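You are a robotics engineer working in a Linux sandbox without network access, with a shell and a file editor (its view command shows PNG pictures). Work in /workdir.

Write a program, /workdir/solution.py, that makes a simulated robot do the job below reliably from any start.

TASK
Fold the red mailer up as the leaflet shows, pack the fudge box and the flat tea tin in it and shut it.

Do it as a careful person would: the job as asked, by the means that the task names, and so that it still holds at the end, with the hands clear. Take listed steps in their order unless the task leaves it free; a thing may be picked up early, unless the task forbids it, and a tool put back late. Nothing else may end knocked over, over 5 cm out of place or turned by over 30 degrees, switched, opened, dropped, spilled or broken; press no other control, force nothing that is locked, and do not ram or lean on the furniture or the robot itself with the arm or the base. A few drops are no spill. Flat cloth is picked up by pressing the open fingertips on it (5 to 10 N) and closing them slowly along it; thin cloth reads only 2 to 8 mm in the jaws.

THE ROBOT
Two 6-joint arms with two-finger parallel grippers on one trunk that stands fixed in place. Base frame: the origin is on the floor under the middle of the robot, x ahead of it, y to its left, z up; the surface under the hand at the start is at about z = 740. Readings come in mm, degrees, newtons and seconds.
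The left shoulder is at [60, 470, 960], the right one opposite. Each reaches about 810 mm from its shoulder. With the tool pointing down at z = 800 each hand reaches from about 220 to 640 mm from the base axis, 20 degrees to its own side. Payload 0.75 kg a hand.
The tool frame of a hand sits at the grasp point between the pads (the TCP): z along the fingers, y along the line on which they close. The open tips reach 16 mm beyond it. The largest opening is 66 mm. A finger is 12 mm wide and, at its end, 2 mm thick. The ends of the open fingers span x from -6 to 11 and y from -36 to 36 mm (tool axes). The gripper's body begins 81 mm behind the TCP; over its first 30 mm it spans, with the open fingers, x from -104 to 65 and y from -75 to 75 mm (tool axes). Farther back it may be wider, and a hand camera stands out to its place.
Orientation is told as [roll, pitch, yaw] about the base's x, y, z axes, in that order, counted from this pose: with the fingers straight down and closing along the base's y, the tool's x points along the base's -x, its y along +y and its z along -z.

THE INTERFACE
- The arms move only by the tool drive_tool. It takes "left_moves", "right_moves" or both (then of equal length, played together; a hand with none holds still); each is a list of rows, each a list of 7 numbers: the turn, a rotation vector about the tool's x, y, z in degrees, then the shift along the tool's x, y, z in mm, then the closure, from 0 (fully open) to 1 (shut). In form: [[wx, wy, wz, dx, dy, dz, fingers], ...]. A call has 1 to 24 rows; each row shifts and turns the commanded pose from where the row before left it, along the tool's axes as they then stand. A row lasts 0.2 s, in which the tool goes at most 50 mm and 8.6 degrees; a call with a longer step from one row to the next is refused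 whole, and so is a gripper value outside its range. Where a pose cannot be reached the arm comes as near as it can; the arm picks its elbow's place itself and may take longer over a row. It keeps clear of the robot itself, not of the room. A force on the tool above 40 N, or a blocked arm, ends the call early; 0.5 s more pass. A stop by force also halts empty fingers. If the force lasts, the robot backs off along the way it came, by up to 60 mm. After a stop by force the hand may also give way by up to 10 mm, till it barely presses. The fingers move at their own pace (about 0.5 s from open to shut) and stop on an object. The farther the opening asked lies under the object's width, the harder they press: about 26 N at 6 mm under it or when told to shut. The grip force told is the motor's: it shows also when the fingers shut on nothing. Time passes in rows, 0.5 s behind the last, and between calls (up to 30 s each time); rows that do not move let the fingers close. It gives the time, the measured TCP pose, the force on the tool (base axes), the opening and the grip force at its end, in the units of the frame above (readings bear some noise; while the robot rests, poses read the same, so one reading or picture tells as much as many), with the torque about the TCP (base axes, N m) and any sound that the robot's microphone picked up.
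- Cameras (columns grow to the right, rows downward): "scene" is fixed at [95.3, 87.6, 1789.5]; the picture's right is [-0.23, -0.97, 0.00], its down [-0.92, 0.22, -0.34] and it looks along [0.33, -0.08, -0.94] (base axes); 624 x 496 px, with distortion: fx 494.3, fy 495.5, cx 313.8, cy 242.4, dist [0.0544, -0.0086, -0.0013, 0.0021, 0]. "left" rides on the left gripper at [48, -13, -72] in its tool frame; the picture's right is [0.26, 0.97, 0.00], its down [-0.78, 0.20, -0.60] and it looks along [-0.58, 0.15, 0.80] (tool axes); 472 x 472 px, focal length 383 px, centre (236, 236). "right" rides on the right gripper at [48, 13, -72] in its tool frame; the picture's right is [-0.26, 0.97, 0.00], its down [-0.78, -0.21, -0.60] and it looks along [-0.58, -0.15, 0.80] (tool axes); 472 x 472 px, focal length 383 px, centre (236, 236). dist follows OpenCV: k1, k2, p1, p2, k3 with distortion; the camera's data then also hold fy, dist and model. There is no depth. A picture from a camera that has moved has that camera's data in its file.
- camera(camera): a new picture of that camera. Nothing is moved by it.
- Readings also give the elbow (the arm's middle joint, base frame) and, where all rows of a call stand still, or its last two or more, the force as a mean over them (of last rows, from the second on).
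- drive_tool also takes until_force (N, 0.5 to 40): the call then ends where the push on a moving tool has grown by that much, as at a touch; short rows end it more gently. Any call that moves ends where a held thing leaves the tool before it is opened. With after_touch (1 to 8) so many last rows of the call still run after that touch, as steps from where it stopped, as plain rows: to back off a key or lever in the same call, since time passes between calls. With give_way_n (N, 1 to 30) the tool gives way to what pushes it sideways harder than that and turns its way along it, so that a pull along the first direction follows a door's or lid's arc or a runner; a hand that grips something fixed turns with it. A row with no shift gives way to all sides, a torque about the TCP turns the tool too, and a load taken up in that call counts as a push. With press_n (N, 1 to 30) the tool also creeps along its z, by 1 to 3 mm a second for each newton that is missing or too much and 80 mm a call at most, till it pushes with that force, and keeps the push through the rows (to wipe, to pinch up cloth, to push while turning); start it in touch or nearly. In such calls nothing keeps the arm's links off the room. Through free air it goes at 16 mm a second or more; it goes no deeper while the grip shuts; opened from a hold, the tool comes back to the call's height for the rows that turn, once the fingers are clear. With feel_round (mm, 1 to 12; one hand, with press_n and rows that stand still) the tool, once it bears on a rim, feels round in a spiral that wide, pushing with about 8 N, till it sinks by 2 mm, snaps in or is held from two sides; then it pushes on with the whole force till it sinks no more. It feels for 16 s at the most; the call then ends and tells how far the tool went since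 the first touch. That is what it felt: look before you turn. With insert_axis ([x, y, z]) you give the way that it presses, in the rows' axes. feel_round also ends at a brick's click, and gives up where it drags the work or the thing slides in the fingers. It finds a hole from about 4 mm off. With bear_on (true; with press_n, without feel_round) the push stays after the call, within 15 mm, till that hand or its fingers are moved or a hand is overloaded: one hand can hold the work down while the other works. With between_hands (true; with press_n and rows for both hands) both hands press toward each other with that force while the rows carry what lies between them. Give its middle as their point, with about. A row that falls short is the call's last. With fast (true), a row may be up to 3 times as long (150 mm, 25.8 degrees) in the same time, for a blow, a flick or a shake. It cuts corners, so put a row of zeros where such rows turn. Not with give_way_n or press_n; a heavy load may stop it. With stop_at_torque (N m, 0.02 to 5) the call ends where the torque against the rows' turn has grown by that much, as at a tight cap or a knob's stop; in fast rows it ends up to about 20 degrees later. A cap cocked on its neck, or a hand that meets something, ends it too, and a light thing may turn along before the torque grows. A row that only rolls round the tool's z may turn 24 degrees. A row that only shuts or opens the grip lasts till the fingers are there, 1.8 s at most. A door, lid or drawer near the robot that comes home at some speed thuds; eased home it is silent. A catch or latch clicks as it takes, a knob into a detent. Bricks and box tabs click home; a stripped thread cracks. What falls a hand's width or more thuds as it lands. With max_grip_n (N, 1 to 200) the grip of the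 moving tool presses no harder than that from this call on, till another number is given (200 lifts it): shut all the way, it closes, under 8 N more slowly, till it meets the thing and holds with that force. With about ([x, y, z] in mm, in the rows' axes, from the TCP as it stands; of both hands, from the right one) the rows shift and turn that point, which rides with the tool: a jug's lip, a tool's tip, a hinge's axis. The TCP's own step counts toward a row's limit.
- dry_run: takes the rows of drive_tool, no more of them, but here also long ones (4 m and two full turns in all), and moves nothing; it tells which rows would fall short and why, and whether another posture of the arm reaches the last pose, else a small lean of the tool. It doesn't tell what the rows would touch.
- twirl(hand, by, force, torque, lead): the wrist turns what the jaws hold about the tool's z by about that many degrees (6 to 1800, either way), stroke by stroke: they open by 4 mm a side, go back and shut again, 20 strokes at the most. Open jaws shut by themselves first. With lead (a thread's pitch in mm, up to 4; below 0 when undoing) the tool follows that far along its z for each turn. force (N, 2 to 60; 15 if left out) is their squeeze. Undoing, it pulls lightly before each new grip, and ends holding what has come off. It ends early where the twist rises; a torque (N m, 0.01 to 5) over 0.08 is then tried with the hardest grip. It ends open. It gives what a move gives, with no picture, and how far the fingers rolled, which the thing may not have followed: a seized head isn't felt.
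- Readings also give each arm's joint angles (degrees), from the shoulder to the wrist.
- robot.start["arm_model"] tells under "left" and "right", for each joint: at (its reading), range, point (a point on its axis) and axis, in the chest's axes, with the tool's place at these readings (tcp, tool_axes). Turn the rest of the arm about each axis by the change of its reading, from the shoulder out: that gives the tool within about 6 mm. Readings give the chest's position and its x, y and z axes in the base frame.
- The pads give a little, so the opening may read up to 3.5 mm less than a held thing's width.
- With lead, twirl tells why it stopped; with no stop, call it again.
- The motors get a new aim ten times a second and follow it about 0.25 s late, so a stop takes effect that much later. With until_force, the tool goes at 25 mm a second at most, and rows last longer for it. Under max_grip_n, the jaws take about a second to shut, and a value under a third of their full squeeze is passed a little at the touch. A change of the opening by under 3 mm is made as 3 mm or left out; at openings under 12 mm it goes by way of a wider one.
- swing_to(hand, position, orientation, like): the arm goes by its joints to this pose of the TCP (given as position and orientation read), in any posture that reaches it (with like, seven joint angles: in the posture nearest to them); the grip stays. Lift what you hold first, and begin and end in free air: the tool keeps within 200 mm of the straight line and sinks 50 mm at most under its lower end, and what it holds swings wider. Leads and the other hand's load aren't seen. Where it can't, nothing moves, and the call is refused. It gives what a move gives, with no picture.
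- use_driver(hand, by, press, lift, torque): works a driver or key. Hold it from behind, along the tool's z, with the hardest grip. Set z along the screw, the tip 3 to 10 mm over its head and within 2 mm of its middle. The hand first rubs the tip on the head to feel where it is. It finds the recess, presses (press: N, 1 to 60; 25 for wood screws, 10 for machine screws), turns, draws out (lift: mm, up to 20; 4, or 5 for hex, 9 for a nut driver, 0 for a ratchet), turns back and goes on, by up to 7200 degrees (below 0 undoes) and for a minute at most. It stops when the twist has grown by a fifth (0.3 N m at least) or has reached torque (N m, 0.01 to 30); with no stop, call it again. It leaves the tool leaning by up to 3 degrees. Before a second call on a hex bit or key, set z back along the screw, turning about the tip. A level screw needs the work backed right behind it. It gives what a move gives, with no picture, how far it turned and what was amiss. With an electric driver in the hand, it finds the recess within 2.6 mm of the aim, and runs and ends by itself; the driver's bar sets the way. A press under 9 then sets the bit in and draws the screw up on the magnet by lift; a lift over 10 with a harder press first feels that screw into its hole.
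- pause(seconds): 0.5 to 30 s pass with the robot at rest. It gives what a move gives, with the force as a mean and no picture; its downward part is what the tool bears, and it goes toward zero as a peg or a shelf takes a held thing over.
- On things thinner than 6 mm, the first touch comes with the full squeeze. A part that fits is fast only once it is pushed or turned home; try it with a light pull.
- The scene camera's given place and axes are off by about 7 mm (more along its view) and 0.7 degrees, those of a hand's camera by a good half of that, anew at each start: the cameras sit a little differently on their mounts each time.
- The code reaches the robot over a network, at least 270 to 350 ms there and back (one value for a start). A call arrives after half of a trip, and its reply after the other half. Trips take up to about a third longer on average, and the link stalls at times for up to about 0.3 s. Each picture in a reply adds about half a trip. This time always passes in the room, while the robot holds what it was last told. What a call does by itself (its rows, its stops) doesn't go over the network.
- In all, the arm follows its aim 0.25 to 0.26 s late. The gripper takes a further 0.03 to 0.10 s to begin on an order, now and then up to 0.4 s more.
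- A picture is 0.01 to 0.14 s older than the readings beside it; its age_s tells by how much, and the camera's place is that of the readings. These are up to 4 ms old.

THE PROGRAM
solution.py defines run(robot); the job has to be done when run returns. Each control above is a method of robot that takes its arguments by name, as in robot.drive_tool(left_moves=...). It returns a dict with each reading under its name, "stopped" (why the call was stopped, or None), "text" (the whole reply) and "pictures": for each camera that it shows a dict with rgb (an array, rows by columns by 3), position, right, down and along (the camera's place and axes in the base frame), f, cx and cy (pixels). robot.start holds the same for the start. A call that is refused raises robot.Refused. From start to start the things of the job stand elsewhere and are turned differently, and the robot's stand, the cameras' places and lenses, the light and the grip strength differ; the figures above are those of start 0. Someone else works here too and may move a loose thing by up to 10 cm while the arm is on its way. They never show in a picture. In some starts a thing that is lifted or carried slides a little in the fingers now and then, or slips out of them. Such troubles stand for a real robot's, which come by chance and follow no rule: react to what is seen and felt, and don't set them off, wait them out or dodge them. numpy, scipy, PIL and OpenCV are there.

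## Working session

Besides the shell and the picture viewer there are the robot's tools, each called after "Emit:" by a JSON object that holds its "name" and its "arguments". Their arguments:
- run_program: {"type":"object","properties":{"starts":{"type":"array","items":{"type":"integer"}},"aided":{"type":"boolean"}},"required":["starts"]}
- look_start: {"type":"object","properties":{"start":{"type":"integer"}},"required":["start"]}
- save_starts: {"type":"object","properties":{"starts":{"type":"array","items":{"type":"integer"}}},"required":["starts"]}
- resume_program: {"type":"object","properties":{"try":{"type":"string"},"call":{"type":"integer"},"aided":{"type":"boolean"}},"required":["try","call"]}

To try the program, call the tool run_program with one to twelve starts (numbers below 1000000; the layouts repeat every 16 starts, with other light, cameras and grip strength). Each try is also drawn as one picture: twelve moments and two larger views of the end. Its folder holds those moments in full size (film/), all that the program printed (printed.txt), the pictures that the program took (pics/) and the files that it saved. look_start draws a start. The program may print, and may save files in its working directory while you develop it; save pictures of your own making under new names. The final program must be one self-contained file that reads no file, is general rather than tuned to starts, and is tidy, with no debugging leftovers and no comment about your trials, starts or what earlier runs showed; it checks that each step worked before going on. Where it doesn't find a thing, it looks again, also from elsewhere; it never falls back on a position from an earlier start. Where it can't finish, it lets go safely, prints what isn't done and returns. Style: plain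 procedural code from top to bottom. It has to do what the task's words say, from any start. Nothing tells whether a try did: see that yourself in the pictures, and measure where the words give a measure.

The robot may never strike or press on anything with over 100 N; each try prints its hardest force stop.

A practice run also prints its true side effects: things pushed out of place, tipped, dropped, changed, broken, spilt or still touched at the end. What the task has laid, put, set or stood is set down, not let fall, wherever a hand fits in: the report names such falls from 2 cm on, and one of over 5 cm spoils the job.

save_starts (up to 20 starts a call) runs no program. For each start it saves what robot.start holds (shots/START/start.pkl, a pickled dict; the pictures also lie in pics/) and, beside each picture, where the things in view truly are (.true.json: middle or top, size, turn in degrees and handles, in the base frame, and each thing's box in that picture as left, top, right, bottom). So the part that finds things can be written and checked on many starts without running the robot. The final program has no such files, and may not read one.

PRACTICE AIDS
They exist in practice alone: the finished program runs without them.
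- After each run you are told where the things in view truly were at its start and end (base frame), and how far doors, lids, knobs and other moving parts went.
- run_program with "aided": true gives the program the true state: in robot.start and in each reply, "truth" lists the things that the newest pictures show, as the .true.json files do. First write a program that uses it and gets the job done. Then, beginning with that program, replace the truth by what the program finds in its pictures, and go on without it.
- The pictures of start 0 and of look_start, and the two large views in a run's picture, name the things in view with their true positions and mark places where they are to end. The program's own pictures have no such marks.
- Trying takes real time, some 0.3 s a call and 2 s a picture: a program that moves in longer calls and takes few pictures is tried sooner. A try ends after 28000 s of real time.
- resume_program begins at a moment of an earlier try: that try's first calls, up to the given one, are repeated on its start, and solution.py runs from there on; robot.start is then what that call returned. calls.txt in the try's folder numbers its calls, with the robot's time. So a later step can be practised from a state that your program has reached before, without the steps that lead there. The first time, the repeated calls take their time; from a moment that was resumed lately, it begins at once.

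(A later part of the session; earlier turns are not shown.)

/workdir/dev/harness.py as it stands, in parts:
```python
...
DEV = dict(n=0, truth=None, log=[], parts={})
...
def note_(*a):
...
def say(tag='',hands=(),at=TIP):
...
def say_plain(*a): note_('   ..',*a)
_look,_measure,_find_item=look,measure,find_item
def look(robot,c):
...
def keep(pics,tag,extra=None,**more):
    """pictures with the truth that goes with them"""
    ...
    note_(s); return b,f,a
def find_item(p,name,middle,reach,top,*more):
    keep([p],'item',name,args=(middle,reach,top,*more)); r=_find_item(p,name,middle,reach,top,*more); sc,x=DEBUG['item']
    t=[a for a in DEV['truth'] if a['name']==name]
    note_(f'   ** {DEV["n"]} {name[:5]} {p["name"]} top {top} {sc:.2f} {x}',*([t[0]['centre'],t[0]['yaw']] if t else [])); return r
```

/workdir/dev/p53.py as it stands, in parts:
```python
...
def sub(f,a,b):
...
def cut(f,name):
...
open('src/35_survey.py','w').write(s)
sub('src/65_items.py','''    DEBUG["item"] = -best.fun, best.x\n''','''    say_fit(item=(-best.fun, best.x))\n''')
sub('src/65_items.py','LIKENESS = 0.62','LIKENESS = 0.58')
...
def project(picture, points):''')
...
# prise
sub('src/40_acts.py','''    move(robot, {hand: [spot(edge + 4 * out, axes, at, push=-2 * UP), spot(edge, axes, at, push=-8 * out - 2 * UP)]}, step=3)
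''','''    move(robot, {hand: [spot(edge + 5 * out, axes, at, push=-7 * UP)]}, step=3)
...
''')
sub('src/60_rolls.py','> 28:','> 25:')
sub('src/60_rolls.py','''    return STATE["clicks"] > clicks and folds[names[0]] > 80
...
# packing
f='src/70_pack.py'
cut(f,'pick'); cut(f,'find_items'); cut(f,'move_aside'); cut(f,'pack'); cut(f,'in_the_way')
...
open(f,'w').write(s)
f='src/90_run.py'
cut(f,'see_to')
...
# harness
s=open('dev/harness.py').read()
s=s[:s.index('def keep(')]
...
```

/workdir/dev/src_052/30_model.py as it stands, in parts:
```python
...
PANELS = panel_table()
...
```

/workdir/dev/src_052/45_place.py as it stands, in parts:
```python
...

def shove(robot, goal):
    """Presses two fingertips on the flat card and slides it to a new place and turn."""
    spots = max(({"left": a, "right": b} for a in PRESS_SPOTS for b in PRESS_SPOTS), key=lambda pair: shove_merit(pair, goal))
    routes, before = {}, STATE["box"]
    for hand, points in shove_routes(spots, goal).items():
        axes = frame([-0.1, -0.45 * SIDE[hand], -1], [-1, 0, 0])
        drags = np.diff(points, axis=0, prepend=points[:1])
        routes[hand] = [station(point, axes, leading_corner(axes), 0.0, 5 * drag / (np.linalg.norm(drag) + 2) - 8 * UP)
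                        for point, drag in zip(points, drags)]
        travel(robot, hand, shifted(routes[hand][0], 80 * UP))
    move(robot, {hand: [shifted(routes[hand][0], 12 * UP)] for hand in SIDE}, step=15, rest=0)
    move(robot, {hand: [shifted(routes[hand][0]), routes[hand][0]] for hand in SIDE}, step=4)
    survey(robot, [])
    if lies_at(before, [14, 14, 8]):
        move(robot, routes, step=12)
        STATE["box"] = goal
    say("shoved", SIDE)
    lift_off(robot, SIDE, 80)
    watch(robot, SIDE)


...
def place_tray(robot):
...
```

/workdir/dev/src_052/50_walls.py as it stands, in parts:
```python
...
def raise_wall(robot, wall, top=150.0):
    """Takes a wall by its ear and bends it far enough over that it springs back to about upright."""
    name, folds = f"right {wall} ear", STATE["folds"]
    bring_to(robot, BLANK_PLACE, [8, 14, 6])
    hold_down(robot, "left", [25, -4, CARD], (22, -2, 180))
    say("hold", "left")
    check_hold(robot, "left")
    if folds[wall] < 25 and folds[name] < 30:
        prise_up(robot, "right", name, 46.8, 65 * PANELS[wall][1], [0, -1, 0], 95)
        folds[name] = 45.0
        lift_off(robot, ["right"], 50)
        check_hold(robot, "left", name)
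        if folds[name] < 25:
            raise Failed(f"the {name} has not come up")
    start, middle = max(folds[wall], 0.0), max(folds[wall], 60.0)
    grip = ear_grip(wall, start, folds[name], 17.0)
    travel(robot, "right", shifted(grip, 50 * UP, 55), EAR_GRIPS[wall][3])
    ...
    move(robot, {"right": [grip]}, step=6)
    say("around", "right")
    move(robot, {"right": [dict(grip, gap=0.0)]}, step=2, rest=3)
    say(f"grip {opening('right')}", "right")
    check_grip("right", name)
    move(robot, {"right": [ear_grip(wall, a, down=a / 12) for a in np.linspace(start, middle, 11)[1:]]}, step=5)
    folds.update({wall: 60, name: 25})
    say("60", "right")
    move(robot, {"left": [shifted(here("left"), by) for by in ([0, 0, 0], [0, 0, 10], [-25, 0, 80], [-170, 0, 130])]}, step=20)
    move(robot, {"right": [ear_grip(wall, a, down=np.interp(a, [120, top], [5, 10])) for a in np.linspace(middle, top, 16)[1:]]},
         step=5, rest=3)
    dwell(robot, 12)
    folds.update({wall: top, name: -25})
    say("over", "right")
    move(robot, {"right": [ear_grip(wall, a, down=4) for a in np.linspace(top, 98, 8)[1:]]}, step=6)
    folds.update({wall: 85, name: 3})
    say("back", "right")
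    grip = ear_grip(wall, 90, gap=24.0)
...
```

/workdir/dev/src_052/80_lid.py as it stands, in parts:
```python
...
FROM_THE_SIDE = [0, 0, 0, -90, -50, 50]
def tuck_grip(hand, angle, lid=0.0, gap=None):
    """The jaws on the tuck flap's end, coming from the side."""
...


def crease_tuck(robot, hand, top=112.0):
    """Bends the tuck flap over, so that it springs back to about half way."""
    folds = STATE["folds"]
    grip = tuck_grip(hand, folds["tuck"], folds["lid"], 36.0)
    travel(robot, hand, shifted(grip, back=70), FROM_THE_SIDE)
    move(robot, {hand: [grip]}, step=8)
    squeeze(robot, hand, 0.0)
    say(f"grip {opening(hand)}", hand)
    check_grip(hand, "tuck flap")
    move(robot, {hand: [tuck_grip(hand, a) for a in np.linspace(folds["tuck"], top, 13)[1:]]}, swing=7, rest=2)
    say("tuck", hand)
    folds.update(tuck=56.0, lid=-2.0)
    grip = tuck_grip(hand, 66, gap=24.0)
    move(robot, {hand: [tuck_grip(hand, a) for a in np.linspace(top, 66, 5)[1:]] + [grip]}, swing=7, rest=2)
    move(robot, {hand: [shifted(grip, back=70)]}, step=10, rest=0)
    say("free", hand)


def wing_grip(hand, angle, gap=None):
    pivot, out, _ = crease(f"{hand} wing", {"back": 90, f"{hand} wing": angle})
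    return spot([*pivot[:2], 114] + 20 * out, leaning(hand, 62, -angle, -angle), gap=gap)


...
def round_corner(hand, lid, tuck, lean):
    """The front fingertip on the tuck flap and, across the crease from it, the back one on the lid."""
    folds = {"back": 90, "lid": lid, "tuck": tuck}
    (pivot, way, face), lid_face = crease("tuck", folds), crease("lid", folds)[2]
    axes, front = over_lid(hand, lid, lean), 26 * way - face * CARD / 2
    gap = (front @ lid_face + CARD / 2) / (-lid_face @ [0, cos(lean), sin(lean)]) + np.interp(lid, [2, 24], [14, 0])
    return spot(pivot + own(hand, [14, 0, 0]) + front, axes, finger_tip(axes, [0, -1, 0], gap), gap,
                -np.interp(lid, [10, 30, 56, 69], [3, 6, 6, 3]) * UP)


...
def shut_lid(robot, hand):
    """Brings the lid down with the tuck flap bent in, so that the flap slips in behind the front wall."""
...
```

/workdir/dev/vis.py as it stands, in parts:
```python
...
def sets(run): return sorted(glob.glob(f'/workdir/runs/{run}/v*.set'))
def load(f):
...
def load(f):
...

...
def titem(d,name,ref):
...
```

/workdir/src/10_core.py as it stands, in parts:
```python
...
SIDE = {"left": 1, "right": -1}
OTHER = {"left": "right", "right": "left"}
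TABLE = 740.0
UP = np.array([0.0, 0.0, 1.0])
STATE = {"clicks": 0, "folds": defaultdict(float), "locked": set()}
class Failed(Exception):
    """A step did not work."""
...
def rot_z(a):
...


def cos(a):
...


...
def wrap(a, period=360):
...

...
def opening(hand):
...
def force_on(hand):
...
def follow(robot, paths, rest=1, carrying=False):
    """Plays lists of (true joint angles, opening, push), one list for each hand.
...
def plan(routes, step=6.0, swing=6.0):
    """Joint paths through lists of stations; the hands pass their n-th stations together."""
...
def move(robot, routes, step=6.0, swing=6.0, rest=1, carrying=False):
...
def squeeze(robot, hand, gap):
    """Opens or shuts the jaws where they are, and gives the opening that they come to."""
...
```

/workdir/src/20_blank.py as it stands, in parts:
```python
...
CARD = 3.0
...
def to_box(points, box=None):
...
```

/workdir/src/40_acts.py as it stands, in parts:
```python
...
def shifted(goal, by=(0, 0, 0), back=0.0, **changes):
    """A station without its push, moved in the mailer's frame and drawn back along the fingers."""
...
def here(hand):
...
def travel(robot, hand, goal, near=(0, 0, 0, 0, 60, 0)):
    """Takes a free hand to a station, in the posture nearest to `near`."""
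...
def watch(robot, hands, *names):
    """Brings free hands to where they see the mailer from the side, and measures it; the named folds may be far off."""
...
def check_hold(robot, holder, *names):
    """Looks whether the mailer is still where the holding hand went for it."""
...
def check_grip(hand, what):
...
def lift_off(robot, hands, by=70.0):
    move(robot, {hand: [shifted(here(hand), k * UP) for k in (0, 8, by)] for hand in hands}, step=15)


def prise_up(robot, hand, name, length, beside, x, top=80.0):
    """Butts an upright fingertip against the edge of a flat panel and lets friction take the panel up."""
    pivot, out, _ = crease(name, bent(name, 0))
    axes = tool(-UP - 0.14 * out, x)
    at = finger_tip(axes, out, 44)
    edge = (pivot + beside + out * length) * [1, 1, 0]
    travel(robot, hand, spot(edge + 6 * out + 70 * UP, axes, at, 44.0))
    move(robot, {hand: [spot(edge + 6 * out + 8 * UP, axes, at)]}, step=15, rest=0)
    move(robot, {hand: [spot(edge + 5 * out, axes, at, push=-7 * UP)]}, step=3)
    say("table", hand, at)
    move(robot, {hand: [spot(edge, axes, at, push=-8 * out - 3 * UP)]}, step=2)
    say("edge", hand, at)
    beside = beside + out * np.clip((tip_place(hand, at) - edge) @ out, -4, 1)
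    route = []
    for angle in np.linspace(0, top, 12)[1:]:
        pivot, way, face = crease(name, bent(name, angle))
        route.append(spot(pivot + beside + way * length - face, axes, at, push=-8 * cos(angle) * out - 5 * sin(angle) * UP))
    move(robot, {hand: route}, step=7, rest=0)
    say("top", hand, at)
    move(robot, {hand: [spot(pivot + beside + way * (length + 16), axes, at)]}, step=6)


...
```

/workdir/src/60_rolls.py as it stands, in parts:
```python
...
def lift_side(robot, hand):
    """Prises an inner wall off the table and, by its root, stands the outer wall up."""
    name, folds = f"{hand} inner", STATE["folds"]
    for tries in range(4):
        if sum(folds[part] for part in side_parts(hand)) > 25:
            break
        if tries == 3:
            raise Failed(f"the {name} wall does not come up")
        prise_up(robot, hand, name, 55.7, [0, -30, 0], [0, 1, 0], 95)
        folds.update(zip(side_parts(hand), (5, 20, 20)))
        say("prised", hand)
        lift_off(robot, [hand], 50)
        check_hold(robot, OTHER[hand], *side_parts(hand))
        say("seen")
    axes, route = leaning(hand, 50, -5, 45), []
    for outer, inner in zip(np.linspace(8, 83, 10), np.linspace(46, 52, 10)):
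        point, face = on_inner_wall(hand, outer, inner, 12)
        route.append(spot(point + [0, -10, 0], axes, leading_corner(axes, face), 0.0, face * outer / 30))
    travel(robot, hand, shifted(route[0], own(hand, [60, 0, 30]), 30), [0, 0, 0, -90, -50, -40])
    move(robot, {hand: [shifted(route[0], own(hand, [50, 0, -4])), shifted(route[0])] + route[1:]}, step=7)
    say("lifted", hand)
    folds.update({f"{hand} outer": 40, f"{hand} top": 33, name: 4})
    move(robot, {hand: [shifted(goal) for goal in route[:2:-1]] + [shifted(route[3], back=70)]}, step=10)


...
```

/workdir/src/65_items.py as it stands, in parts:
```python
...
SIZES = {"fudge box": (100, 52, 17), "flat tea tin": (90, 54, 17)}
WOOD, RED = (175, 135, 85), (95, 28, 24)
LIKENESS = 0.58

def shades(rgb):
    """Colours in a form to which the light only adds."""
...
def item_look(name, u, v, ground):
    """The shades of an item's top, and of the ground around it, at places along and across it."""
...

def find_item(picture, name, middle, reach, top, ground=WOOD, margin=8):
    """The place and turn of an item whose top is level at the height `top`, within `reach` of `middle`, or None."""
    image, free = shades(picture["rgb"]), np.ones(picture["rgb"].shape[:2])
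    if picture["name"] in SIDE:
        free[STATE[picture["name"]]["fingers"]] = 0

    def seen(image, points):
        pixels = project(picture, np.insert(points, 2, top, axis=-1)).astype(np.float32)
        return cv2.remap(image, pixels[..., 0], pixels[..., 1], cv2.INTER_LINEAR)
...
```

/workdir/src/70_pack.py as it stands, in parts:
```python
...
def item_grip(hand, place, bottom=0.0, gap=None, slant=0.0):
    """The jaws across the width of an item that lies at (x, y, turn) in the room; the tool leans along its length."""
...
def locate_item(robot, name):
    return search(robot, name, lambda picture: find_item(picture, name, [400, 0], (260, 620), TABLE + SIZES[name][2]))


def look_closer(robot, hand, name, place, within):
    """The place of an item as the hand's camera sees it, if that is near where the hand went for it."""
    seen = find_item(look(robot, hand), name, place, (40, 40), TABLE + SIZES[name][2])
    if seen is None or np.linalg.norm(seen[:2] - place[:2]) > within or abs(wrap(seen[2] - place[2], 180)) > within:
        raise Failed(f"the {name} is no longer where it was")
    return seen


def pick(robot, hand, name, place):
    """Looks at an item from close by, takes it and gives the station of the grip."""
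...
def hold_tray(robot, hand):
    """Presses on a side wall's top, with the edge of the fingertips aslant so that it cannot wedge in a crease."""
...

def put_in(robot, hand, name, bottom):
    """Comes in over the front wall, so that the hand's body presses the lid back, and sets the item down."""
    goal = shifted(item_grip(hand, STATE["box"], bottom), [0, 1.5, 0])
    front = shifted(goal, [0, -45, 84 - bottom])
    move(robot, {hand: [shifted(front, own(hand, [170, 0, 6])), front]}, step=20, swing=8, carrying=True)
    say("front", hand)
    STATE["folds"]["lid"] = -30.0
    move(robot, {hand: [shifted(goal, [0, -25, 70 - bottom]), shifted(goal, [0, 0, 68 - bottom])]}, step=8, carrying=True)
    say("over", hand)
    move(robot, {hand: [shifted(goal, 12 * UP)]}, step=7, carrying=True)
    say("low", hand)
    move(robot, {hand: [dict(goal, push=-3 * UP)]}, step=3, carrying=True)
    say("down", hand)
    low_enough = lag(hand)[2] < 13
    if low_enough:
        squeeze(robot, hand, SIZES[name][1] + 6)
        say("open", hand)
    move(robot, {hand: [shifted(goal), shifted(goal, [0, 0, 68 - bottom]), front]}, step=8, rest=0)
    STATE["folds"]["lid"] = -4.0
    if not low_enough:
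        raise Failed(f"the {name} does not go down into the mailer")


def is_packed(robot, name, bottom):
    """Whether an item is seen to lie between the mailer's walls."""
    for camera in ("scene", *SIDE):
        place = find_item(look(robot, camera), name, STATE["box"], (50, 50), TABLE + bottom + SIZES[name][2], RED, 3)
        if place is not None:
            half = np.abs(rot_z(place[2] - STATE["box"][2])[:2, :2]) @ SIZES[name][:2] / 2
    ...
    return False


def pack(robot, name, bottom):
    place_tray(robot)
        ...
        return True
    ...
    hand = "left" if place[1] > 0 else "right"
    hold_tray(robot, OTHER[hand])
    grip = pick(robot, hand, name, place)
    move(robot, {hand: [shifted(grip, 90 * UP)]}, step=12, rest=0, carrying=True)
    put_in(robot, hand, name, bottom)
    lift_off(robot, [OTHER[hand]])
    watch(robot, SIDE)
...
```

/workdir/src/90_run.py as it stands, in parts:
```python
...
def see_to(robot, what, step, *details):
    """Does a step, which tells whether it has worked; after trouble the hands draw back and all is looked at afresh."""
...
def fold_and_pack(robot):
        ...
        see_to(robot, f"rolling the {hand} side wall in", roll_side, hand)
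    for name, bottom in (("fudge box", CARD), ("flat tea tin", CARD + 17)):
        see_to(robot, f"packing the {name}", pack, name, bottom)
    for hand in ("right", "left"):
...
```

Emit:
{"name": "resume_program", "arguments": {"try": "053_start12", "call": 88, "aided": true}}

```text
start 12: the program ran to its end; ended at 276 s after 21 calls; force stops 0; side effects: gift mailer is still touched; picture: runs/058_start12/film.png
truly, at the start (base frame, mm): red mailer middle [372.0, -49.0, 741.0], turned -102.0 degrees; fudge box middle [351.0, 414.0, 748.0], turned 106.0 degrees; red mailer inside top [376.0, -50.0, 743.0], turned -102.0 degrees; flat tea tin middle [360.0, -397.0, 748.0], turned 118.0 degrees; red mailer right outer wall middle [348.0, -164.0, 741.0], turned to -0.0 degrees (shut 90.0, open 0.0); red mailer right back ear middle [427.0, -171.0, 741.0], turned to 0.0 degrees (shut 90.0, open 0.0); red mailer right wall top middle [341.0, -196.0, 741.0], turned to -0.0 degrees (shut 90.0, open 0.0); red mailer right inner wall middle [334.0, -226.0, 741.0], turned to -0.0 degrees (shut 90.0, open 0.0); red mailer right front ear middle [272.0, -138.0, 741.0], turned to -0.0 degrees (shut 90.0, open 0.0); red mailer right lid wing middle [508.0, -179.0, 741.0], turned to 0.0 degrees (shut 90.0, open 0.0); red mailer back wall middle [451.0, -66.0, 741.0], turned to -0.0 degrees (shut 90.0, open 0.0); red mailer front wall middle [294.0, -32.0, 741.0], turned to 0.0 degrees (shut 90.0, open 0.0); red mailer lid middle [528.0, -83.0, 741.0], turned to -0.0 degrees (shut 90.0, open 0.0); red mailer tuck flap middle [602.0, -99.0, 741.0], turned to -0.0 degrees (shut 90.0, open 0.0); red mailer left back ear middle [472.0, 39.0,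 741.0], turned to 0.0 degrees (shut 90.0, open 0.0); red mailer left front ear middle [318.0, 72.0, 741.0], turned to -0.0 degrees (shut 90.0, open 0.0)
truly, at the end (base frame, mm): red mailer middle [343.0, 10.0, 741.0], turned -77.0 degrees; fudge box middle [351.0, 414.0, 748.0], turned 106.0 degrees; red mailer inside top [347.0, 11.0, 743.0], turned -77.0 degrees; flat tea tin middle [360.0, -397.0, 748.0], turned 118.0 degrees; red mailer front wall middle [265.0, -7.0, 742.0], turned to 0.1 degrees (shut 90.0, open 0.0); red mailer left outer wall middle [317.0, 125.0, 742.0], turned to 0.0 degrees (shut 90.0, open 0.0); red mailer back wall middle [422.0, 29.0, 741.0], turned to 0.0 degrees (shut 90.0, open 0.0); red mailer left front ear middle [242.0, 97.0, 742.0], turned to 0.1 degrees (shut 90.0, open 0.0); red mailer left back ear middle [396.0, 133.0, 742.0], turned to 0.1 degrees (shut 90.0, open 0.0); red mailer left wall top middle [309.0, 157.0, 742.0], turned to 0.5 degrees (shut 90.0, open 0.0); red mailer right back ear middle [443.0, -71.0, 757.0], turned to 42.0 degrees (shut 90.0, open 0.0); red mailer left inner wall middle [302.0, 187.0, 742.0], turned to -0.0 degrees (shut 90.0, open 0.0); red mailer right outer wall middle [369.0, -104.0, 743.0], turned to 3.5 degrees (shut 90.0, open 0.0); red mailer right front ear middle [290.0, -112.0, 743.0], turned to 4.3 degrees (shut 90.0, open 0.0); red mailer right wall top middle [376.0, -135.0, 745.0], turned to 0.5 degrees (shut 90.0, open 0.0); red mailer lid middle [498.0, 46.0, 742.0], turned to -0.0 degrees (shut 90.0, open 0.0)
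truly, parts that move: red mailer right outer wall turns from 90 (shut) to 0 (open) degrees: -0 at the start, -0 to 3.5 on the way, 3.5 at the end; red mailer right back ear turns from 90 (shut) to 0 (open) degrees: 0 at the start, 0 to 86.3 on the way, 42 at the end; red mailer right wall top turns from 90 (shut) to 0 (open) degrees: -0 at the start, -0 to 0.6 on the way, 0.5 at the end; red mailer right inner wall turns from 90 (shut) to 0 (open) degrees: -0 at the start, -0 to -0 on the way, -0 at the end; red mailer right front ear turns from 90 (shut) to 0 (open) degrees: -0 at the start, -0 to 21.9 on the way, 4.3 at the end; red mailer right lid wing turns from 90 (shut) to 0 (open) degrees: 0 at the start, 0 to 0 on the way, 0 at the end; red mailer back wall turns from 90 (shut) to 0 (open) degrees: -0 at the start, -0 to -0 on the way, 0 at the end; red mailer front wall turns from 90 (shut) to 0 (open) degrees: 0 at the start, 0 to 0.3 on the way, 0.1 at the end
[92 241s] table r:[140.5 -70.1   0.2] e[ 3.7 -5.1  0.2] F[ 5. -5. 12.] |  box 342 10 741 yaw -78 tilt 0
[93 243s] edge r:[132.8 -70.2   0.1] e[ 1.  -5.2  0.1] F[10. -5.  3.] |  box 342 10 741 yaw -78 tilt 0
[94 244s] s r:[131.6 -69.5  11.2] e[-0.8 -4.5  3.3] F[ 6. -2. -2.] | Rfe=13 box 342 10 741 yaw -78 tilt 0
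[95 246s] s r:[130.  -68.9  18.6] e[-1.  -3.8  3.8] F[ 5. -3. -2.] | Rfe=22 box 342 10 741 yaw -78 tilt 0
[96 247s] s r:[123.  -67.4  27.7] e[-5.5 -2.3  6.3] F[ 1.  0. -1.] | Rfe=4 box 342 10 741 yaw -78 tilt 0
[97 248s] s r:[120.5 -68.6  32. ] e[-4.6 -3.4  4.4] F[-0.  1. -3.] | Rfe=4 box 342 10 741 yaw -78 tilt 0
[98 249s] s r:[117.8 -69.4  36. ] e[-3.  -4.2  2.8] F[ 1. -0. -1.] | Rfe=4 box 342 10 741 yaw -78 tilt 0
[99 251s] top r:[ 91.4 -70.2  41.8] e[ 8.5 -4.9 -6.8] F[ 3. -2. -0.] | Rfe=4 box 342 10 741 yaw -78 tilt 0
[105 266s] table r:[140.5  62.8   0.1] e[ 3.7 -2.2  0.1] F[ 2. -2. 10.] | Rfe=4 box 342 10 741 yaw -78 tilt 0
[106 268s] edge r:[132.2  60.4   0.2] e[ 0.4 -4.6  0.2] F[13. -5.  2.] | Rfe=4 box 342 10 741 yaw -78 tilt 0
[107 272s] top r:[89.2 61.  48.4] e[ 6.9 -4.2 -0.1] F[ 5. -7.  8.] | Rbe=86 Rout=4 box 343 10 741 yaw -77 tilt 0
```

```bash
cd /workdir; cat > dev/p54.py <<'EOF'
exec(open('dev/p53.py').read().split('# core')[0])
f='src/65_items.py'
cut(f,'find_item')
s=open(f).read().rstrip('\n')+'''


def detail(image, weight, cell):
    """An image without the slow changes that light and shadow make."""
    def blur(a):
        return cv2.blur(np.float32(a), (int(DETAIL / cell) | 1,) * 2, borderType=cv2.BORDER_CONSTANT)

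    return np.float32((image - KEEP * blur(image * weight[..., None]) / (blur(weight)[..., None] + 1e-6)) * weight[..., None])


def match_item(picture, name, middle, reach, top, ground=WOOD, margin=8):
    """How like an item, with its top level at the height `top`, the best place within `reach` of `middle` is; and that place."""
    image, free = shades(picture["rgb"]), np.ones(picture["rgb"].shape[:2], np.float32)
    if picture["name"] in SIDE:
        free[STATE[picture["name"]]["fingers"]] = 0

    def seen(points):
        pixels = project(picture, np.insert(points, 2, top, axis=-1)).astype(np.float32)
        return [cv2.remap(each, pixels[..., 0], pixels[..., 1], cv2.INTER_LINEAR) for each in (image, free)]

    def grid(x, y, cell):
        return np.stack(np.meshgrid(np.arange(-x, x + 1, cell), np.arange(-y, y + 1, cell)), -1)

    def likeness(place):
        there, weight = seen(places @ rot_z(place[2])[:2, :2].T + place[:2])
        a, b = detail(there, weight, 1.0), detail(wanted, weight, 1.0)
        return (a * b).sum() / np.sqrt((a * a).sum() * (b * b).sum() + 1e-9) * min(1, 2 * weight.mean())

    points = grid(reach[0] + 58, reach[1] + 58, 2.0) + middle[:2]
    view, found = detail(*seen(points), 2.0), []
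    for yaw in range(0, 360, 8):
        u, v = np.moveaxis(grid(58, 58, 1.0) @ rot_z(yaw)[:2, :2], -1, 0)
        template = gaussian_filter(item_look(name, u, v, ground), (1, 1, 0))[::2, ::2]
        template = detail(template, np.ones(template.shape[:2]), 2.0)
        _, score, _, (column, row) = cv2.minMaxLoc(cv2.matchTemplate(view, template, cv2.TM_CCOEFF_NORMED))
        found.append((score, *points[row + 29, column + 29], yaw))
    places = grid(SIZES[name][0] // 2 + margin, SIZES[name][1] // 2 + margin, 1.0)
    wanted = gaussian_filter(item_look(name, places[..., 0], places[..., 1], ground), (1, 1, 0))
    starts = [np.add(place[1:], [0, 0, half]) for place in sorted(found)[-3:] for half in (0, 180)]
    best = min((minimize(lambda place: -likeness(place), start, method="Nelder-Mead",
                         options=dict(initial_simplex=start + 3 * np.eye(4, 3), xatol=0.2, fatol=1)) for start in starts),
               key=lambda result: result.fun)
    return -best.fun, best.x
'''
s=s.replace('KEEP * ','').replace('LIKENESS = 0.58','DETAIL = 24')
open(f,'w').write(s)
EOF
python3 dev/p54.py; cat > dev/ieval.py <<'EOF'
import os; os.environ['OMP_NUM_THREADS']=os.environ['OPENBLAS_NUM_THREADS']='1'
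exec(open('/workdir/dev/vis.py').read())
from multiprocessing import Pool
cv2.setNumThreads(1)
def one(run):
    R=[]; packed=0; done=set()
    ref=None
    for f in sets(run):
        d=pickle.load(open(f,'rb'))
        if d['tag']=='survey' and d['tbox'] is not None and ref is None and 'gauge' in d['state']: ref=d['tbox'],d['state']['gauge']
    for f in sets(run):
        d=pickle.load(open(f,'rb'))
        if d['tag']=='item':
            d=load(f); STATE.update(d['state']); p=d['pics'][0]; name=d['extra']; r=titem(d,name,ref)
            if r is None or r[1]>750 or len(d.get('args',''))>3: continue
            t=r[0]; args=d.get('args') or (([400,0],(260,620),757) if p['name']=='scene' else (t[:2]+[10,-8],(40,40),757))
            key=(name,p['name'],round(t[0]/5),round(t[1]/5),round(p['place'][2]/40))
            if key in done: continue
            done.add(key); s,x=match_item(p,name,*args); e=x-t; e[2]=wrap(e[2],180)
            kind=name[:2]+('S' if p['name']=='scene' else 'H' if p['place'][2]>900 else 'L')
            if p['name']!='scene' and np.abs(t[:2]-args[0][:2]).max()>45: kind+='gone'; e*=0
            R.append((kind,s,np.abs(e).max(),f[-22:]))
            if p['name']=='scene' and (name,) not in done:
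                done.add((name,)); q=dict(p,rgb=p['rgb'].copy()); c=project(p,[*t[:2],750]).astype(int); m=np.zeros(q['rgb'].shape[:2],np.uint8); cv2.circle(m,tuple(map(int,c)),32,1,-1); q['rgb']=cv2.inpaint(q['rgb'],m,3,cv2.INPAINT_TELEA)
                R.append((kind+'no',match_item(q,name,*args)[0],0,f[-22:]))
        elif len(d['pics'])==3 and packed<3 and d['state']['folds'].get('left inner',0)>70:
            d=load(f); STATE.update(d['state']); n=0; T={}
            for name in SIZES:
                r=titem(d,name,ref); T[name]=r; n+=bool(r and abs(r[0][1])<60)
            if n==packed:
                for p in d['pics']:
                    for k,name in enumerate(SIZES):
                        s,x=match_item(p,name,STATE['box'],(50,50),760+17*k,RED,3); e=0
                        if k==n-1: e=x-T[name][0]; e[2]=wrap(e[2],180)
                        R.append((f'in{n}{name[:2]}'+('S' if p['name']=='scene' else 'H'),s,np.abs(e).max(),f[-22:]))
                packed+=1
    return R
runs=[os.path.basename(r) for a in sys.argv[2:] for r in sorted(glob.glob('/workdir/runs/'+a))]
for DETAIL in eval(sys.argv[1]):
    with Pool(2) as p: R=sum(p.map(one,runs,1),[])
    print('DETAIL',DETAIL)
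    for k in sorted({r[0] for r in R}):
        a=[r for r in R if r[0]==k]; print(f'  {k} n{len(a)} {min(r[1] for r in a):.2f}..{np.median([r[1] for r in a]):.2f}..{max(r[1] for r in a):.2f} err {max(r[2] for r in a):.0f}',end=';')
    print()
EOF
time python3 dev/ieval.py '[16,30]' '052*' '053*'
```

```text
DETAIL 16
  flH n20 0.76..0.91..0.93 err 6;  flL n3 0.83..0.86..0.89 err 3;  flLgone n2 0.23..0.26..0.29 err 0;  flS n29 0.67..0.85..0.91 err 3;  flSno n17 0.32..0.34..0.39 err 0;  fuH n22 0.58..0.66..0.71 err 3;  fuL n9 0.55..0.63..0.69 err 3;  fuLgone n1 0.43..0.43..0.43 err 0;  fuS n24 0.60..0.65..0.78 err 3;  fuSno n17 0.26..0.30..0.36 err 0;  in0flH n30 0.13..0.26..0.34 err 0;  in0flS n15 0.17..0.31..0.41 err 0;  in0fuH n30 0.18..0.34..0.46 err 0;  in0fuS n15 0.17..0.29..0.37 err 0;  in1flH n28 0.51..0.61..0.69 err 0;  in1flS n14 0.48..0.51..0.55 err 0;  in1fuH n28 0.61..0.67..0.77 err 17;  in1fuS n14 0.73..0.76..0.77 err 1;  in2flH n14 0.77..0.82..0.85 err 3;  in2flS n7 0.80..0.82..0.84 err 1;  in2fuH n14 0.55..0.59..0.64 err 0;  in2fuS n7 0.54..0.59..0.64 err 0;
DETAIL 30
  flH n20 0.78..0.95..0.96 err 6;  flL n3 0.86..0.90..0.93 err 3;  flLgone n2 0.19..0.23..0.28 err 0;  flS n29 0.84..0.93..0.95 err 3;  flSno n17 0.38..0.39..0.43 err 0;  fuH n22 0.67..0.76..0.83 err 3;  fuL n9 0.59..0.71..0.80 err 3;  fuLgone n1 0.62..0.62..0.62 err 0;  fuS n24 0.69..0.76..0.84 err 3;  fuSno n17 0.33..0.40..0.45 err 0;  in0flH n30 0.12..0.27..0.35 err 0;  in0flS n15 0.16..0.29..0.36 err 0;  in0fuH n30 0.26..0.38..0.46 err 0;  in0fuS n15 0.22..0.32..0.45 err 0;  in1flH n28 0.54..0.63..0.69 err 0;  in1flS n14 0.50..0.52..0.55 err 0;  in1fuH n28 0.67..0.74..0.81 err 17;  in1fuS n14 0.78..0.81..0.83 err 1;  in2flH n14 0.80..0.84..0.87 err 2;  in2flS n7 0.82..0.84..0.86 err 1;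  in2fuH n14 0.53..0.58..0.63 err 0;  in2fuS n7 0.52..0.56..0.60 err 0;
real	5m23.984s
user	10m4.753s
sys	0m4.389s
```

```bash
cd /workdir; cat > dev/p55.py <<'EOF'
exec(open('dev/p53.py').read().split('# core')[0])
f='src/65_items.py'
sub(f,'DETAIL = 24\n','')
sub(f,'int(DETAIL / cell)','int(30 / cell)')
sub(f,'WOOD, RED =','BOTTOMS = {"fudge box": CARD, "flat tea tin": CARD + 17}  # how high each lies in the mailer\nWOOD, RED =')
s=open(f).read()+'''

def find_item(picture, name, middle=(400, 0), reach=(260, 620), least=0.56):
    """The place and turn of an item on the table, or None."""
    likeness, place = match_item(picture, name, middle, reach, TABLE + SIZES[name][2])
    return place if likeness > least else None


def is_packed(robot, name):
    """Whether an item is seen to lie uppermost in the mailer, between its walls."""
    for camera in ("scene", *SIDE):
        picture = look(robot, camera)
        found = {each: match_item(picture, each, STATE["box"], (50, 50), TABLE + BOTTOMS[each] + SIZES[each][2], RED, 3)
                 for each in SIZES}
        likeness, place = found[name]
        if likeness > 0.64 and likeness == max(each[0] for each in found.values()):
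            half = np.abs(rot_z(place[2] - STATE["box"][2])[:2, :2]) @ SIZES[name][:2] / 2
            return np.all(np.abs(to_box([*place[:2], TABLE])[:2]) + half < [83, 54])
    return False
'''
open(f,'w').write(s)
f='src/70_pack.py'
cut(f,'is_packed'); cut(f,'pack')
sub(f,'find_item(picture, name, [400, 0], (260, 620), TABLE + SIZES[name][2])','find_item(picture, name)')
sub(f,'(40, 40), TABLE + SIZES[name][2])','(40, 40), 0.48)')
sub(f,'def put_in(robot, hand, name, bottom):','def put_in(robot, hand, name):')
sub(f,'''    goal = shifted(item_grip(hand, STATE["box"], bottom), [0, 1.5, 0])''','''    bottom = BOTTOMS[name]\n    goal = shifted(item_grip(hand, STATE["box"], bottom), [0, 1.5, 0])''')
s=open(f).read().rstrip('\n')+'''


def pack(robot, name):
    place_tray(robot)
    if is_packed(robot, name):
        return True
    place = locate_item(robot, name)
    if np.all(np.abs(to_box([*place[:2], TABLE])[:2]) < [120, 85]):
        raise Failed(f"the {name} lies askew in the mailer or against it")
    hand = "left" if place[1] > 0 else "right"
    hold_tray(robot, OTHER[hand])
    grip = pick(robot, hand, name, place)
    move(robot, {hand: [shifted(grip, 90 * UP)]}, step=12, rest=0, carrying=True)
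    put_in(robot, hand, name)
    lift_off(robot, [OTHER[hand]])
    watch(robot, SIDE)
    return is_packed(robot, name)
'''
open(f,'w').write(s)
sub('src/90_run.py','''    for name, bottom in (("fudge box", CARD), ("flat tea tin", CARD + 17)):
        see_to(robot, f"packing the {name}", pack, name, bottom)''','''    for name in SIZES:
        see_to(robot, f"packing the {name}", pack, name)''')
# lifting off, prising
f='src/40_acts.py'
sub(f,'''    move(robot, {hand: [shifted(here(hand), k * UP) for k in (0, 8, by)] for hand in hands}, step=15)
''','''    goals = {hand: here(hand) for hand in hands}
    move(robot, {hand: [goal] for hand, goal in goals.items()}, rest=0)
    move(robot, {hand: [shifted(goal, k * UP) for k in (8, by)] for hand, goal in goals.items()}, step=15)
''')
sub(f,'beside, x, top=80.0):','beside, x, force):')
sub(f,'push=-8 * out - 3 * UP','push=-force * out - 3 * UP')
sub(f,'np.linspace(0, top, 12)','np.linspace(0, 95, 12)')
sub(f,'push=-8 * cos(angle) * out','push=-force * cos(angle) * out')
sub('src/60_rolls.py','[0, 1, 0], 95)','[0, 1, 0], 9)')
f='src/50_walls.py'
sub(f,'65 * PANELS[wall][1], [0, -1, 0], 95)','67 * PANELS[wall][1] + [0, 3, 0], [0, -1, 0], 12)')
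sub(f,'''    move(robot, {"left": [shifted(here("left"), by) for by in ([0, 0, 0], [0, 0, 10], [-25, 0, 80], [-170, 0, 130])]}, step=20)
''','''    lift_off(robot, ["left"], 14)
    move(robot, {"left": [shifted(here("left"), by) for by in ([-25, 0, 66], [-170, 0, 116])]}, step=20)
''')
# shove
f='src/45_place.py'
sub(f,'''        move(robot, routes, step=12)
''','''        drag(robot, plan(routes, step=10))
''')
sub(f,'def shove(','''def drag(robot, paths):
    """Follows paths bit by bit; a fingertip that is pushed ahead digs in, so it presses less as its load grows."""
    eased = {hand: 0.0 for hand in paths}
    for first in range(0, len(paths["left"]), 2):
        for hand in paths:
            eased[hand] = np.clip(eased[hand] + 0.25 * (np.linalg.norm(force_on(hand)) - 19), 0, 8)
        follow(robot, {hand: [(q, gap, push + eased[hand] * UP) for q, gap, push in path[first:first + 2]]
                       for hand, path in paths.items()}, rest=0)
        say(f"drag {eased['left']:.1f} {eased['right']:.1f}", SIDE)


def shove(''')
# lid
f='src/80_lid.py'
sub(f,'''                -np.interp(lid, [10, 30, 56, 69], [3, 6, 6, 3]) * UP)''','''                [0, np.interp(lid, [24, 48, 60, 69], [0, 4, 4, 1]), -np.interp(lid, [10, 30, 56, 69], [3, 6, 6, 3])])''')
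cut(f,'crease_tuck')
sub(f,'def wing_grip(','''def grip_tuck(robot, hand):
    grip = tuck_grip(hand, STATE["folds"]["tuck"], STATE["folds"]["lid"], 36.0)
    travel(robot, hand, shifted(grip, back=70), FROM_THE_SIDE)
    move(robot, {hand: [grip]}, step=8)
    squeeze(robot, hand, 0.0)
    say(f"grip {opening(hand)}", hand)
    check_grip(hand, "tuck flap")


def crease_tuck(robot, hand, top=112.0):
    """Bends the tuck flap over, so that it springs back to about half way; a lid that hangs forward is first bent back."""
    folds = STATE["folds"]
    grip_tuck(robot, hand)
    if folds["lid"] > 15:
        way = np.r_[np.linspace(folds["lid"], -32, 15)[1:], np.linspace(-32, 0, 6)[1:]]
        move(robot, {hand: [tuck_grip(hand, folds["tuck"], lid) for lid in way]}, step=8, swing=7, rest=0)
        say("opened", hand)
    move(robot, {hand: [tuck_grip(hand, a) for a in np.linspace(folds["tuck"], top, 13)[1:]]}, swing=7, rest=2)
    say("tuck", hand)
    folds.update(tuck=56.0, lid=-2.0)
    grip = tuck_grip(hand, 66, gap=24.0)
    move(robot, {hand: [tuck_grip(hand, a) for a in np.linspace(top, 66, 5)[1:]] + [grip]}, swing=7, rest=2)
    move(robot, {hand: [shifted(grip, back=70)]}, step=10, rest=0)
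    say("free", hand)


def wing_grip(''')
sub(f,'''    hold_tray(robot, OTHER[hand])
    route = [round_corner''','''    hold_tray(robot, OTHER[hand])
    if folds["lid"] > 15:
        crease_tuck(robot, hand)
        check_hold(robot, OTHER[hand], "lid", "tuck")
    route = [round_corner''')
s=open('dev/harness.py').read()
s=s[:s.index('def find_item(p,')].replace('_find_item=look,measure,find_item','_match_item=look,measure,match_item')+'''def match_item(p,name,middle,reach,top,*more):
    keep([p],'item',name,args=(middle,reach,top,*more)); sc,x=_match_item(p,name,middle,reach,top,*more)
    t=[a for a in DEV['truth'] if a['name']==name]
    note_(f'   ** {DEV["n"]} {name[:5]} {p["name"]} top {top} {sc:.2f} {x}',*([t[0]['centre'],t[0]['yaw']] if t else [])); return sc,x
'''
open('dev/harness.py','w').write(s)
EOF
python3 dev/p55.py; cat > dev/e.py <<'EOF'
def main(robot):
    DEV['terse']=1
    d=pickle.load(open('/workdir/runs/053_start15/v502.set','rb')); STATE.update(d['state']); DEV['n']=502; STATE['folds'].update(lid=50.,tuck=56.)
    print(shut_lid(robot,'left'))
EOF
dev/b.sh dev/e.py
```

```text
built
```

Emit:
{"name": "resume_program", "arguments": {"try": "053_start15", "call": 502, "aided": true}}

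```text
start 15: the program ran to its end; ended at 1615 s after 47 calls; force stops 0; side effects: none; picture: runs/059_start15/film.png
truly, at the start (base frame, mm): red mailer middle [369.0, -40.0, 741.0], turned -163.0 degrees; fudge box middle [386.0, 332.0, 748.0], turned -158.0 degrees; red mailer inside top [370.0, -44.0, 743.0], turned -163.0 degrees; flat tea tin middle [349.0, -436.0, 748.0], turned -16.0 degrees; red mailer front wall middle [345.0, 37.0, 741.0], turned to 0.0 degrees (shut 90.0, open 0.0); red mailer left front ear middle [448.0, 67.0, 741.0], turned to -0.0 degrees (shut 90.0, open 0.0); red mailer right front ear middle [243.0, 4.0, 741.0], turned to -0.0 degrees (shut 90.0, open 0.0); red mailer left outer wall middle [481.0, -5.0, 741.0], turned to -0.0 degrees (shut 90.0, open 0.0); red mailer right outer wall middle [256.0, -74.0, 741.0], turned to -0.0 degrees (shut 90.0, open 0.0); red mailer left wall top middle [512.0, 4.0, 741.0], turned to -0.0 degrees (shut 90.0, open 0.0); red mailer right back ear middle [289.0, -147.0, 741.0], turned to 0.0 degrees (shut 90.0, open 0.0); red mailer right wall top middle [225.0, -84.0, 741.0], turned to -0.0 degrees (shut 90.0, open 0.0); red mailer left inner wall middle [542.0, 13.0, 741.0], turned to -0.0 degrees (shut 90.0, open 0.0); red mailer right inner wall middle [195.0, -93.0, 741.0], turned to 0.0 degrees (shut 90.0, open 0.0); red mailer back wall middle [392.0, -117.0, 741.0], turned to -0.0 degrees (shut 90.0, open 0.0); red mailer right lid wing middle [322.0, -221.0, 741.0], turned to 0.0 degrees (shut 90.0, open 0.0)
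truly, at the end (base frame, mm): red mailer middle [400.0, -4.0, 741.0], turned -98.0 degrees; fudge box middle [399.0, -4.0, 751.0], turned -98.0 degrees; flat tea tin middle [349.0, -436.0, 748.0], turned -16.0 degrees; red mailer right lid wing middle [387.0, -80.0, 814.0], turned to 87.9 degrees (shut 90.0, open 0.0); red mailer left lid wing middle [409.0, 74.0, 814.0], turned to 87.9 degrees (shut 90.0, open 0.0); red mailer right wall top middle [388.0, -88.0, 800.0], turned to 89.8 degrees (shut 90.0, open 0.0); red mailer left wall top middle [412.0, 81.0, 800.0], turned to 89.7 degrees (shut 90.0, open 0.0); red mailer right outer wall middle [387.0, -91.0, 771.0], turned to 89.5 degrees (shut 90.0, open 0.0); red mailer left outer wall middle [413.0, 84.0, 771.0], turned to 89.5 degrees (shut 90.0, open 0.0); red mailer tuck flap middle [348.0, 4.0, 855.0], turned to 52.9 degrees (shut 90.0, open 0.0); red mailer lid middle [411.0, -5.0, 830.0], turned to 50.9 degrees (shut 90.0, open 0.0); red mailer front wall middle [349.0, 4.0, 770.0], turned to 90.7 degrees (shut 90.0, open 0.0); red mailer back wall middle [451.0, -11.0, 771.0], turned to 90.9 degrees (shut 90.0, open 0.0)
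truly, parts that move: red mailer front wall turns from 90 (shut) to 0 (open) degrees: 0 at the start, 0 to 144.9 on the way, 90.7 at the end; red mailer left front ear turns from 90 (shut) to 0 (open) degrees: -0 at the start, -23.2 to 167.8 on the way, 89.4 at the end; red mailer right front ear turns from 90 (shut) to 0 (open) degrees: -0 at the start, -23.3 to 167.5 on the way, 89.5 at the end; red mailer left outer wall turns from 90 (shut) to 0 (open) degrees: -0 at the start, -0.1 to 90.5 on the way, 89.5 at the end; red mailer right outer wall turns from 90 (shut) to 0 (open) degrees: -0 at the start, -0 to 90.6 on the way, 89.5 at the end; red mailer left wall top turns from 90 (shut) to 0 (open) degrees: -0 at the start, -0.3 to 98.3 on the way, 89.7 at the end; red mailer right back ear turns from 90 (shut) to 0 (open) degrees: 0 at the start, -28.6 to 159.1 on the way, 89.4 at the end; red mailer right wall top turns from 90 (shut) to 0 (open) degrees: -0 at the start, -0 to 91.6 on the way, 89.8 at the end
0 -2 742 yaw -92 tilt 0
[517 1527s] tuck l:[-48.8  21.5 147. ] e[ 3.2 -7.7 -3. ] F[-3. -8.  4.] | B=86 F=91 LID=22 Lwing=83 Rwing=86 TUCK=88 box 401 -5 741 yaw -98 tilt 0
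[519 1533s] free l:[-121.    14.5  174.9] e[-0.5 -1.8  0.2] F[ 2.  3. -2.] | B=90 F=90 LID=6 Lwing=84 Rwing=86 TUCK=58 box 400 -4 741 yaw -98 tilt 0
   ~~ 524 agree 0.63 box [389.8  -2.2 -97.9] err [-6.4 -0.3  0.1] LID=1(6) TUCK=60(58) Lwing=79(84)
[527 1561s] shut (0, 38, -10) 31 30.4 l:[-14.   33.8 176.9] e[-0.  -2.8 -3.5] F[4. 6. 0.] | B=90 F=90 LID=6 Lwing=84 Rwing=86 TUCK=58 box 400 -4 741 yaw -98 tilt 0
[528 1562s] shut (2, 62, -12) 38 38.6 l:[-15.5  22.9 166.6] e[-1.5 -2.4 -5.1] F[-0.  2.  2.] | B=90 F=90 LID=9 Lwing=84 Rwing=86 TUCK=70 box 400 -4 741 yaw -98 tilt 0
[529 1565s] shut (10, 84, -12) 38 38.6 l:[-15.4   5.9 154.3] e[-1.4 -2.4 -2.8] F[3. 5. 2.] | B=90 F=90 LID=19 Lwing=84 Rwing=86 TUCK=80 box 400 -4 741 yaw -98 tilt 0
[530 1568s] shut (24, 98, -6) 32 33.3 l:[-15.5 -16.8 130.5] e[-1.5 -5.2 -7.5] F[3. 3. 2.] | B=90 F=90 LID=36 Lwing=86 Rwing=87 TUCK=89 box 400 -4 741 yaw -98 tilt 0
[531 1570s] shut (38, 110, 0) 34 33.3 l:[-16.1 -28.  113.1] e[-2.1 -3.5 -3.6] F[3. 0. 6.] | B=90 F=90 LID=47 Lwing=88 Rwing=88 TUCK=93 box 400 -4 741 yaw -98 tilt 0
[532 1572s] shut (48, 117, 5) 35 33.3 l:[-16.  -32.5 100.8] e[-2.  -2.2 -0.7] F[ 4. -0.  5.] | B=89 F=90 LID=56 Lwing=88 Rwing=88 TUCK=95 box 400 -4 741 yaw -98 tilt 0
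[533 1574s] shut (56, 118, 9) 37 37.0 l:[-16.5 -37.2  86.8] e[-2.5 -2.4 -2.8] F[ 5. -0.  3.] | B=89 F=90 LID=64 Lwing=88 Rwing=89 TUCK=94 box 400 -4 741 yaw -98 tilt 0
[534 1576s] shut (63, 115, 11) 42 41.9 l:[-17.  -40.8  76.6] e[-3.  -1.7 -2.5] F[3. 0. 2.] | B=90 F=90 LID=70 Lwing=88 Rwing=89 TUCK=90 box 400 -4 741 yaw -98 tilt 0
[535 1578s] shut (69, 110, 12) 49 48.8 l:[-16.9 -45.6  65.6] e[-2.9 -2.8 -3.9] F[ 0. -3.  4.] | B=90 F=90 LID=77 Lwing=89 Rwing=89 TUCK=81 box 400 -4 741 yaw -98 tilt 0
[536 1580s] press (69, 55, 3) l:[-18.3  -1.1  77.7] e[-4.3 -1.8 -3.4] F[3. 5. 1.] | B=91 F=90 LID=74 Lwing=88 Rwing=89 TUCK=60 box 400 -4 741 yaw -98 tilt 0
[537 1582s] press (80, 60, 4) l:[-18.   -8.9  68.4] e[-4.  -1.6 -3.5] F[2. 4. 2.] | B=91 F=90 LID=83 Lwing=89 Rwing=89 TUCK=60 box 400 -4 741 yaw -98 tilt 0
[538 1584s] press (90, 64, 6) l:[-17.9  -9.8  64. ] e[-3.9  2.7  2.5] F[-3.  1. 18.] | B=91 F=91 LID=86 Lwing=89 Rwing=89 TUCK=41 box 400 -4 741 yaw -98 tilt 0
   ~~ 549 agree 0.83 box [397.1  -1.7 -98.2] err [ 0.8 -0.3 -0.1] LID=50(51) TUCK=54(53) Lwing=77(88)
False
```

```bash
cd /workdir; wc -l src/*.py dev/harness.py; cat dev/b.sh dev/full.py dev/e.py
```

```text
  402 src/10_core.py
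  280 src/20_blank.py
   44 src/30_model.py
  184 src/35_survey.py
  163 src/40_acts.py
   97 src/45_place.py
   61 src/50_walls.py
   51 src/55_ears.py
  147 src/60_rolls.py
   91 src/65_items.py
  139 src/70_pack.py
  161 src/80_lid.py
   56 src/90_run.py
  130 dev/harness.py
 2006 total
#!/bin/bash
cd /workdir; cat src/*.py dev/harness.py "$@" > solution.py; python3 -m py_compile solution.py && echo built
def main(robot):
    DEV['quiet']=1
    fold_and_pack(robot)
def main(robot):
    DEV['terse']=1
    d=pickle.load(open('/workdir/runs/053_start15/v502.set','rb')); STATE.update(d['state']); DEV['n']=502; STATE['folds'].update(lid=50.,tuck=56.)
    print(shut_lid(robot,'left'))
```

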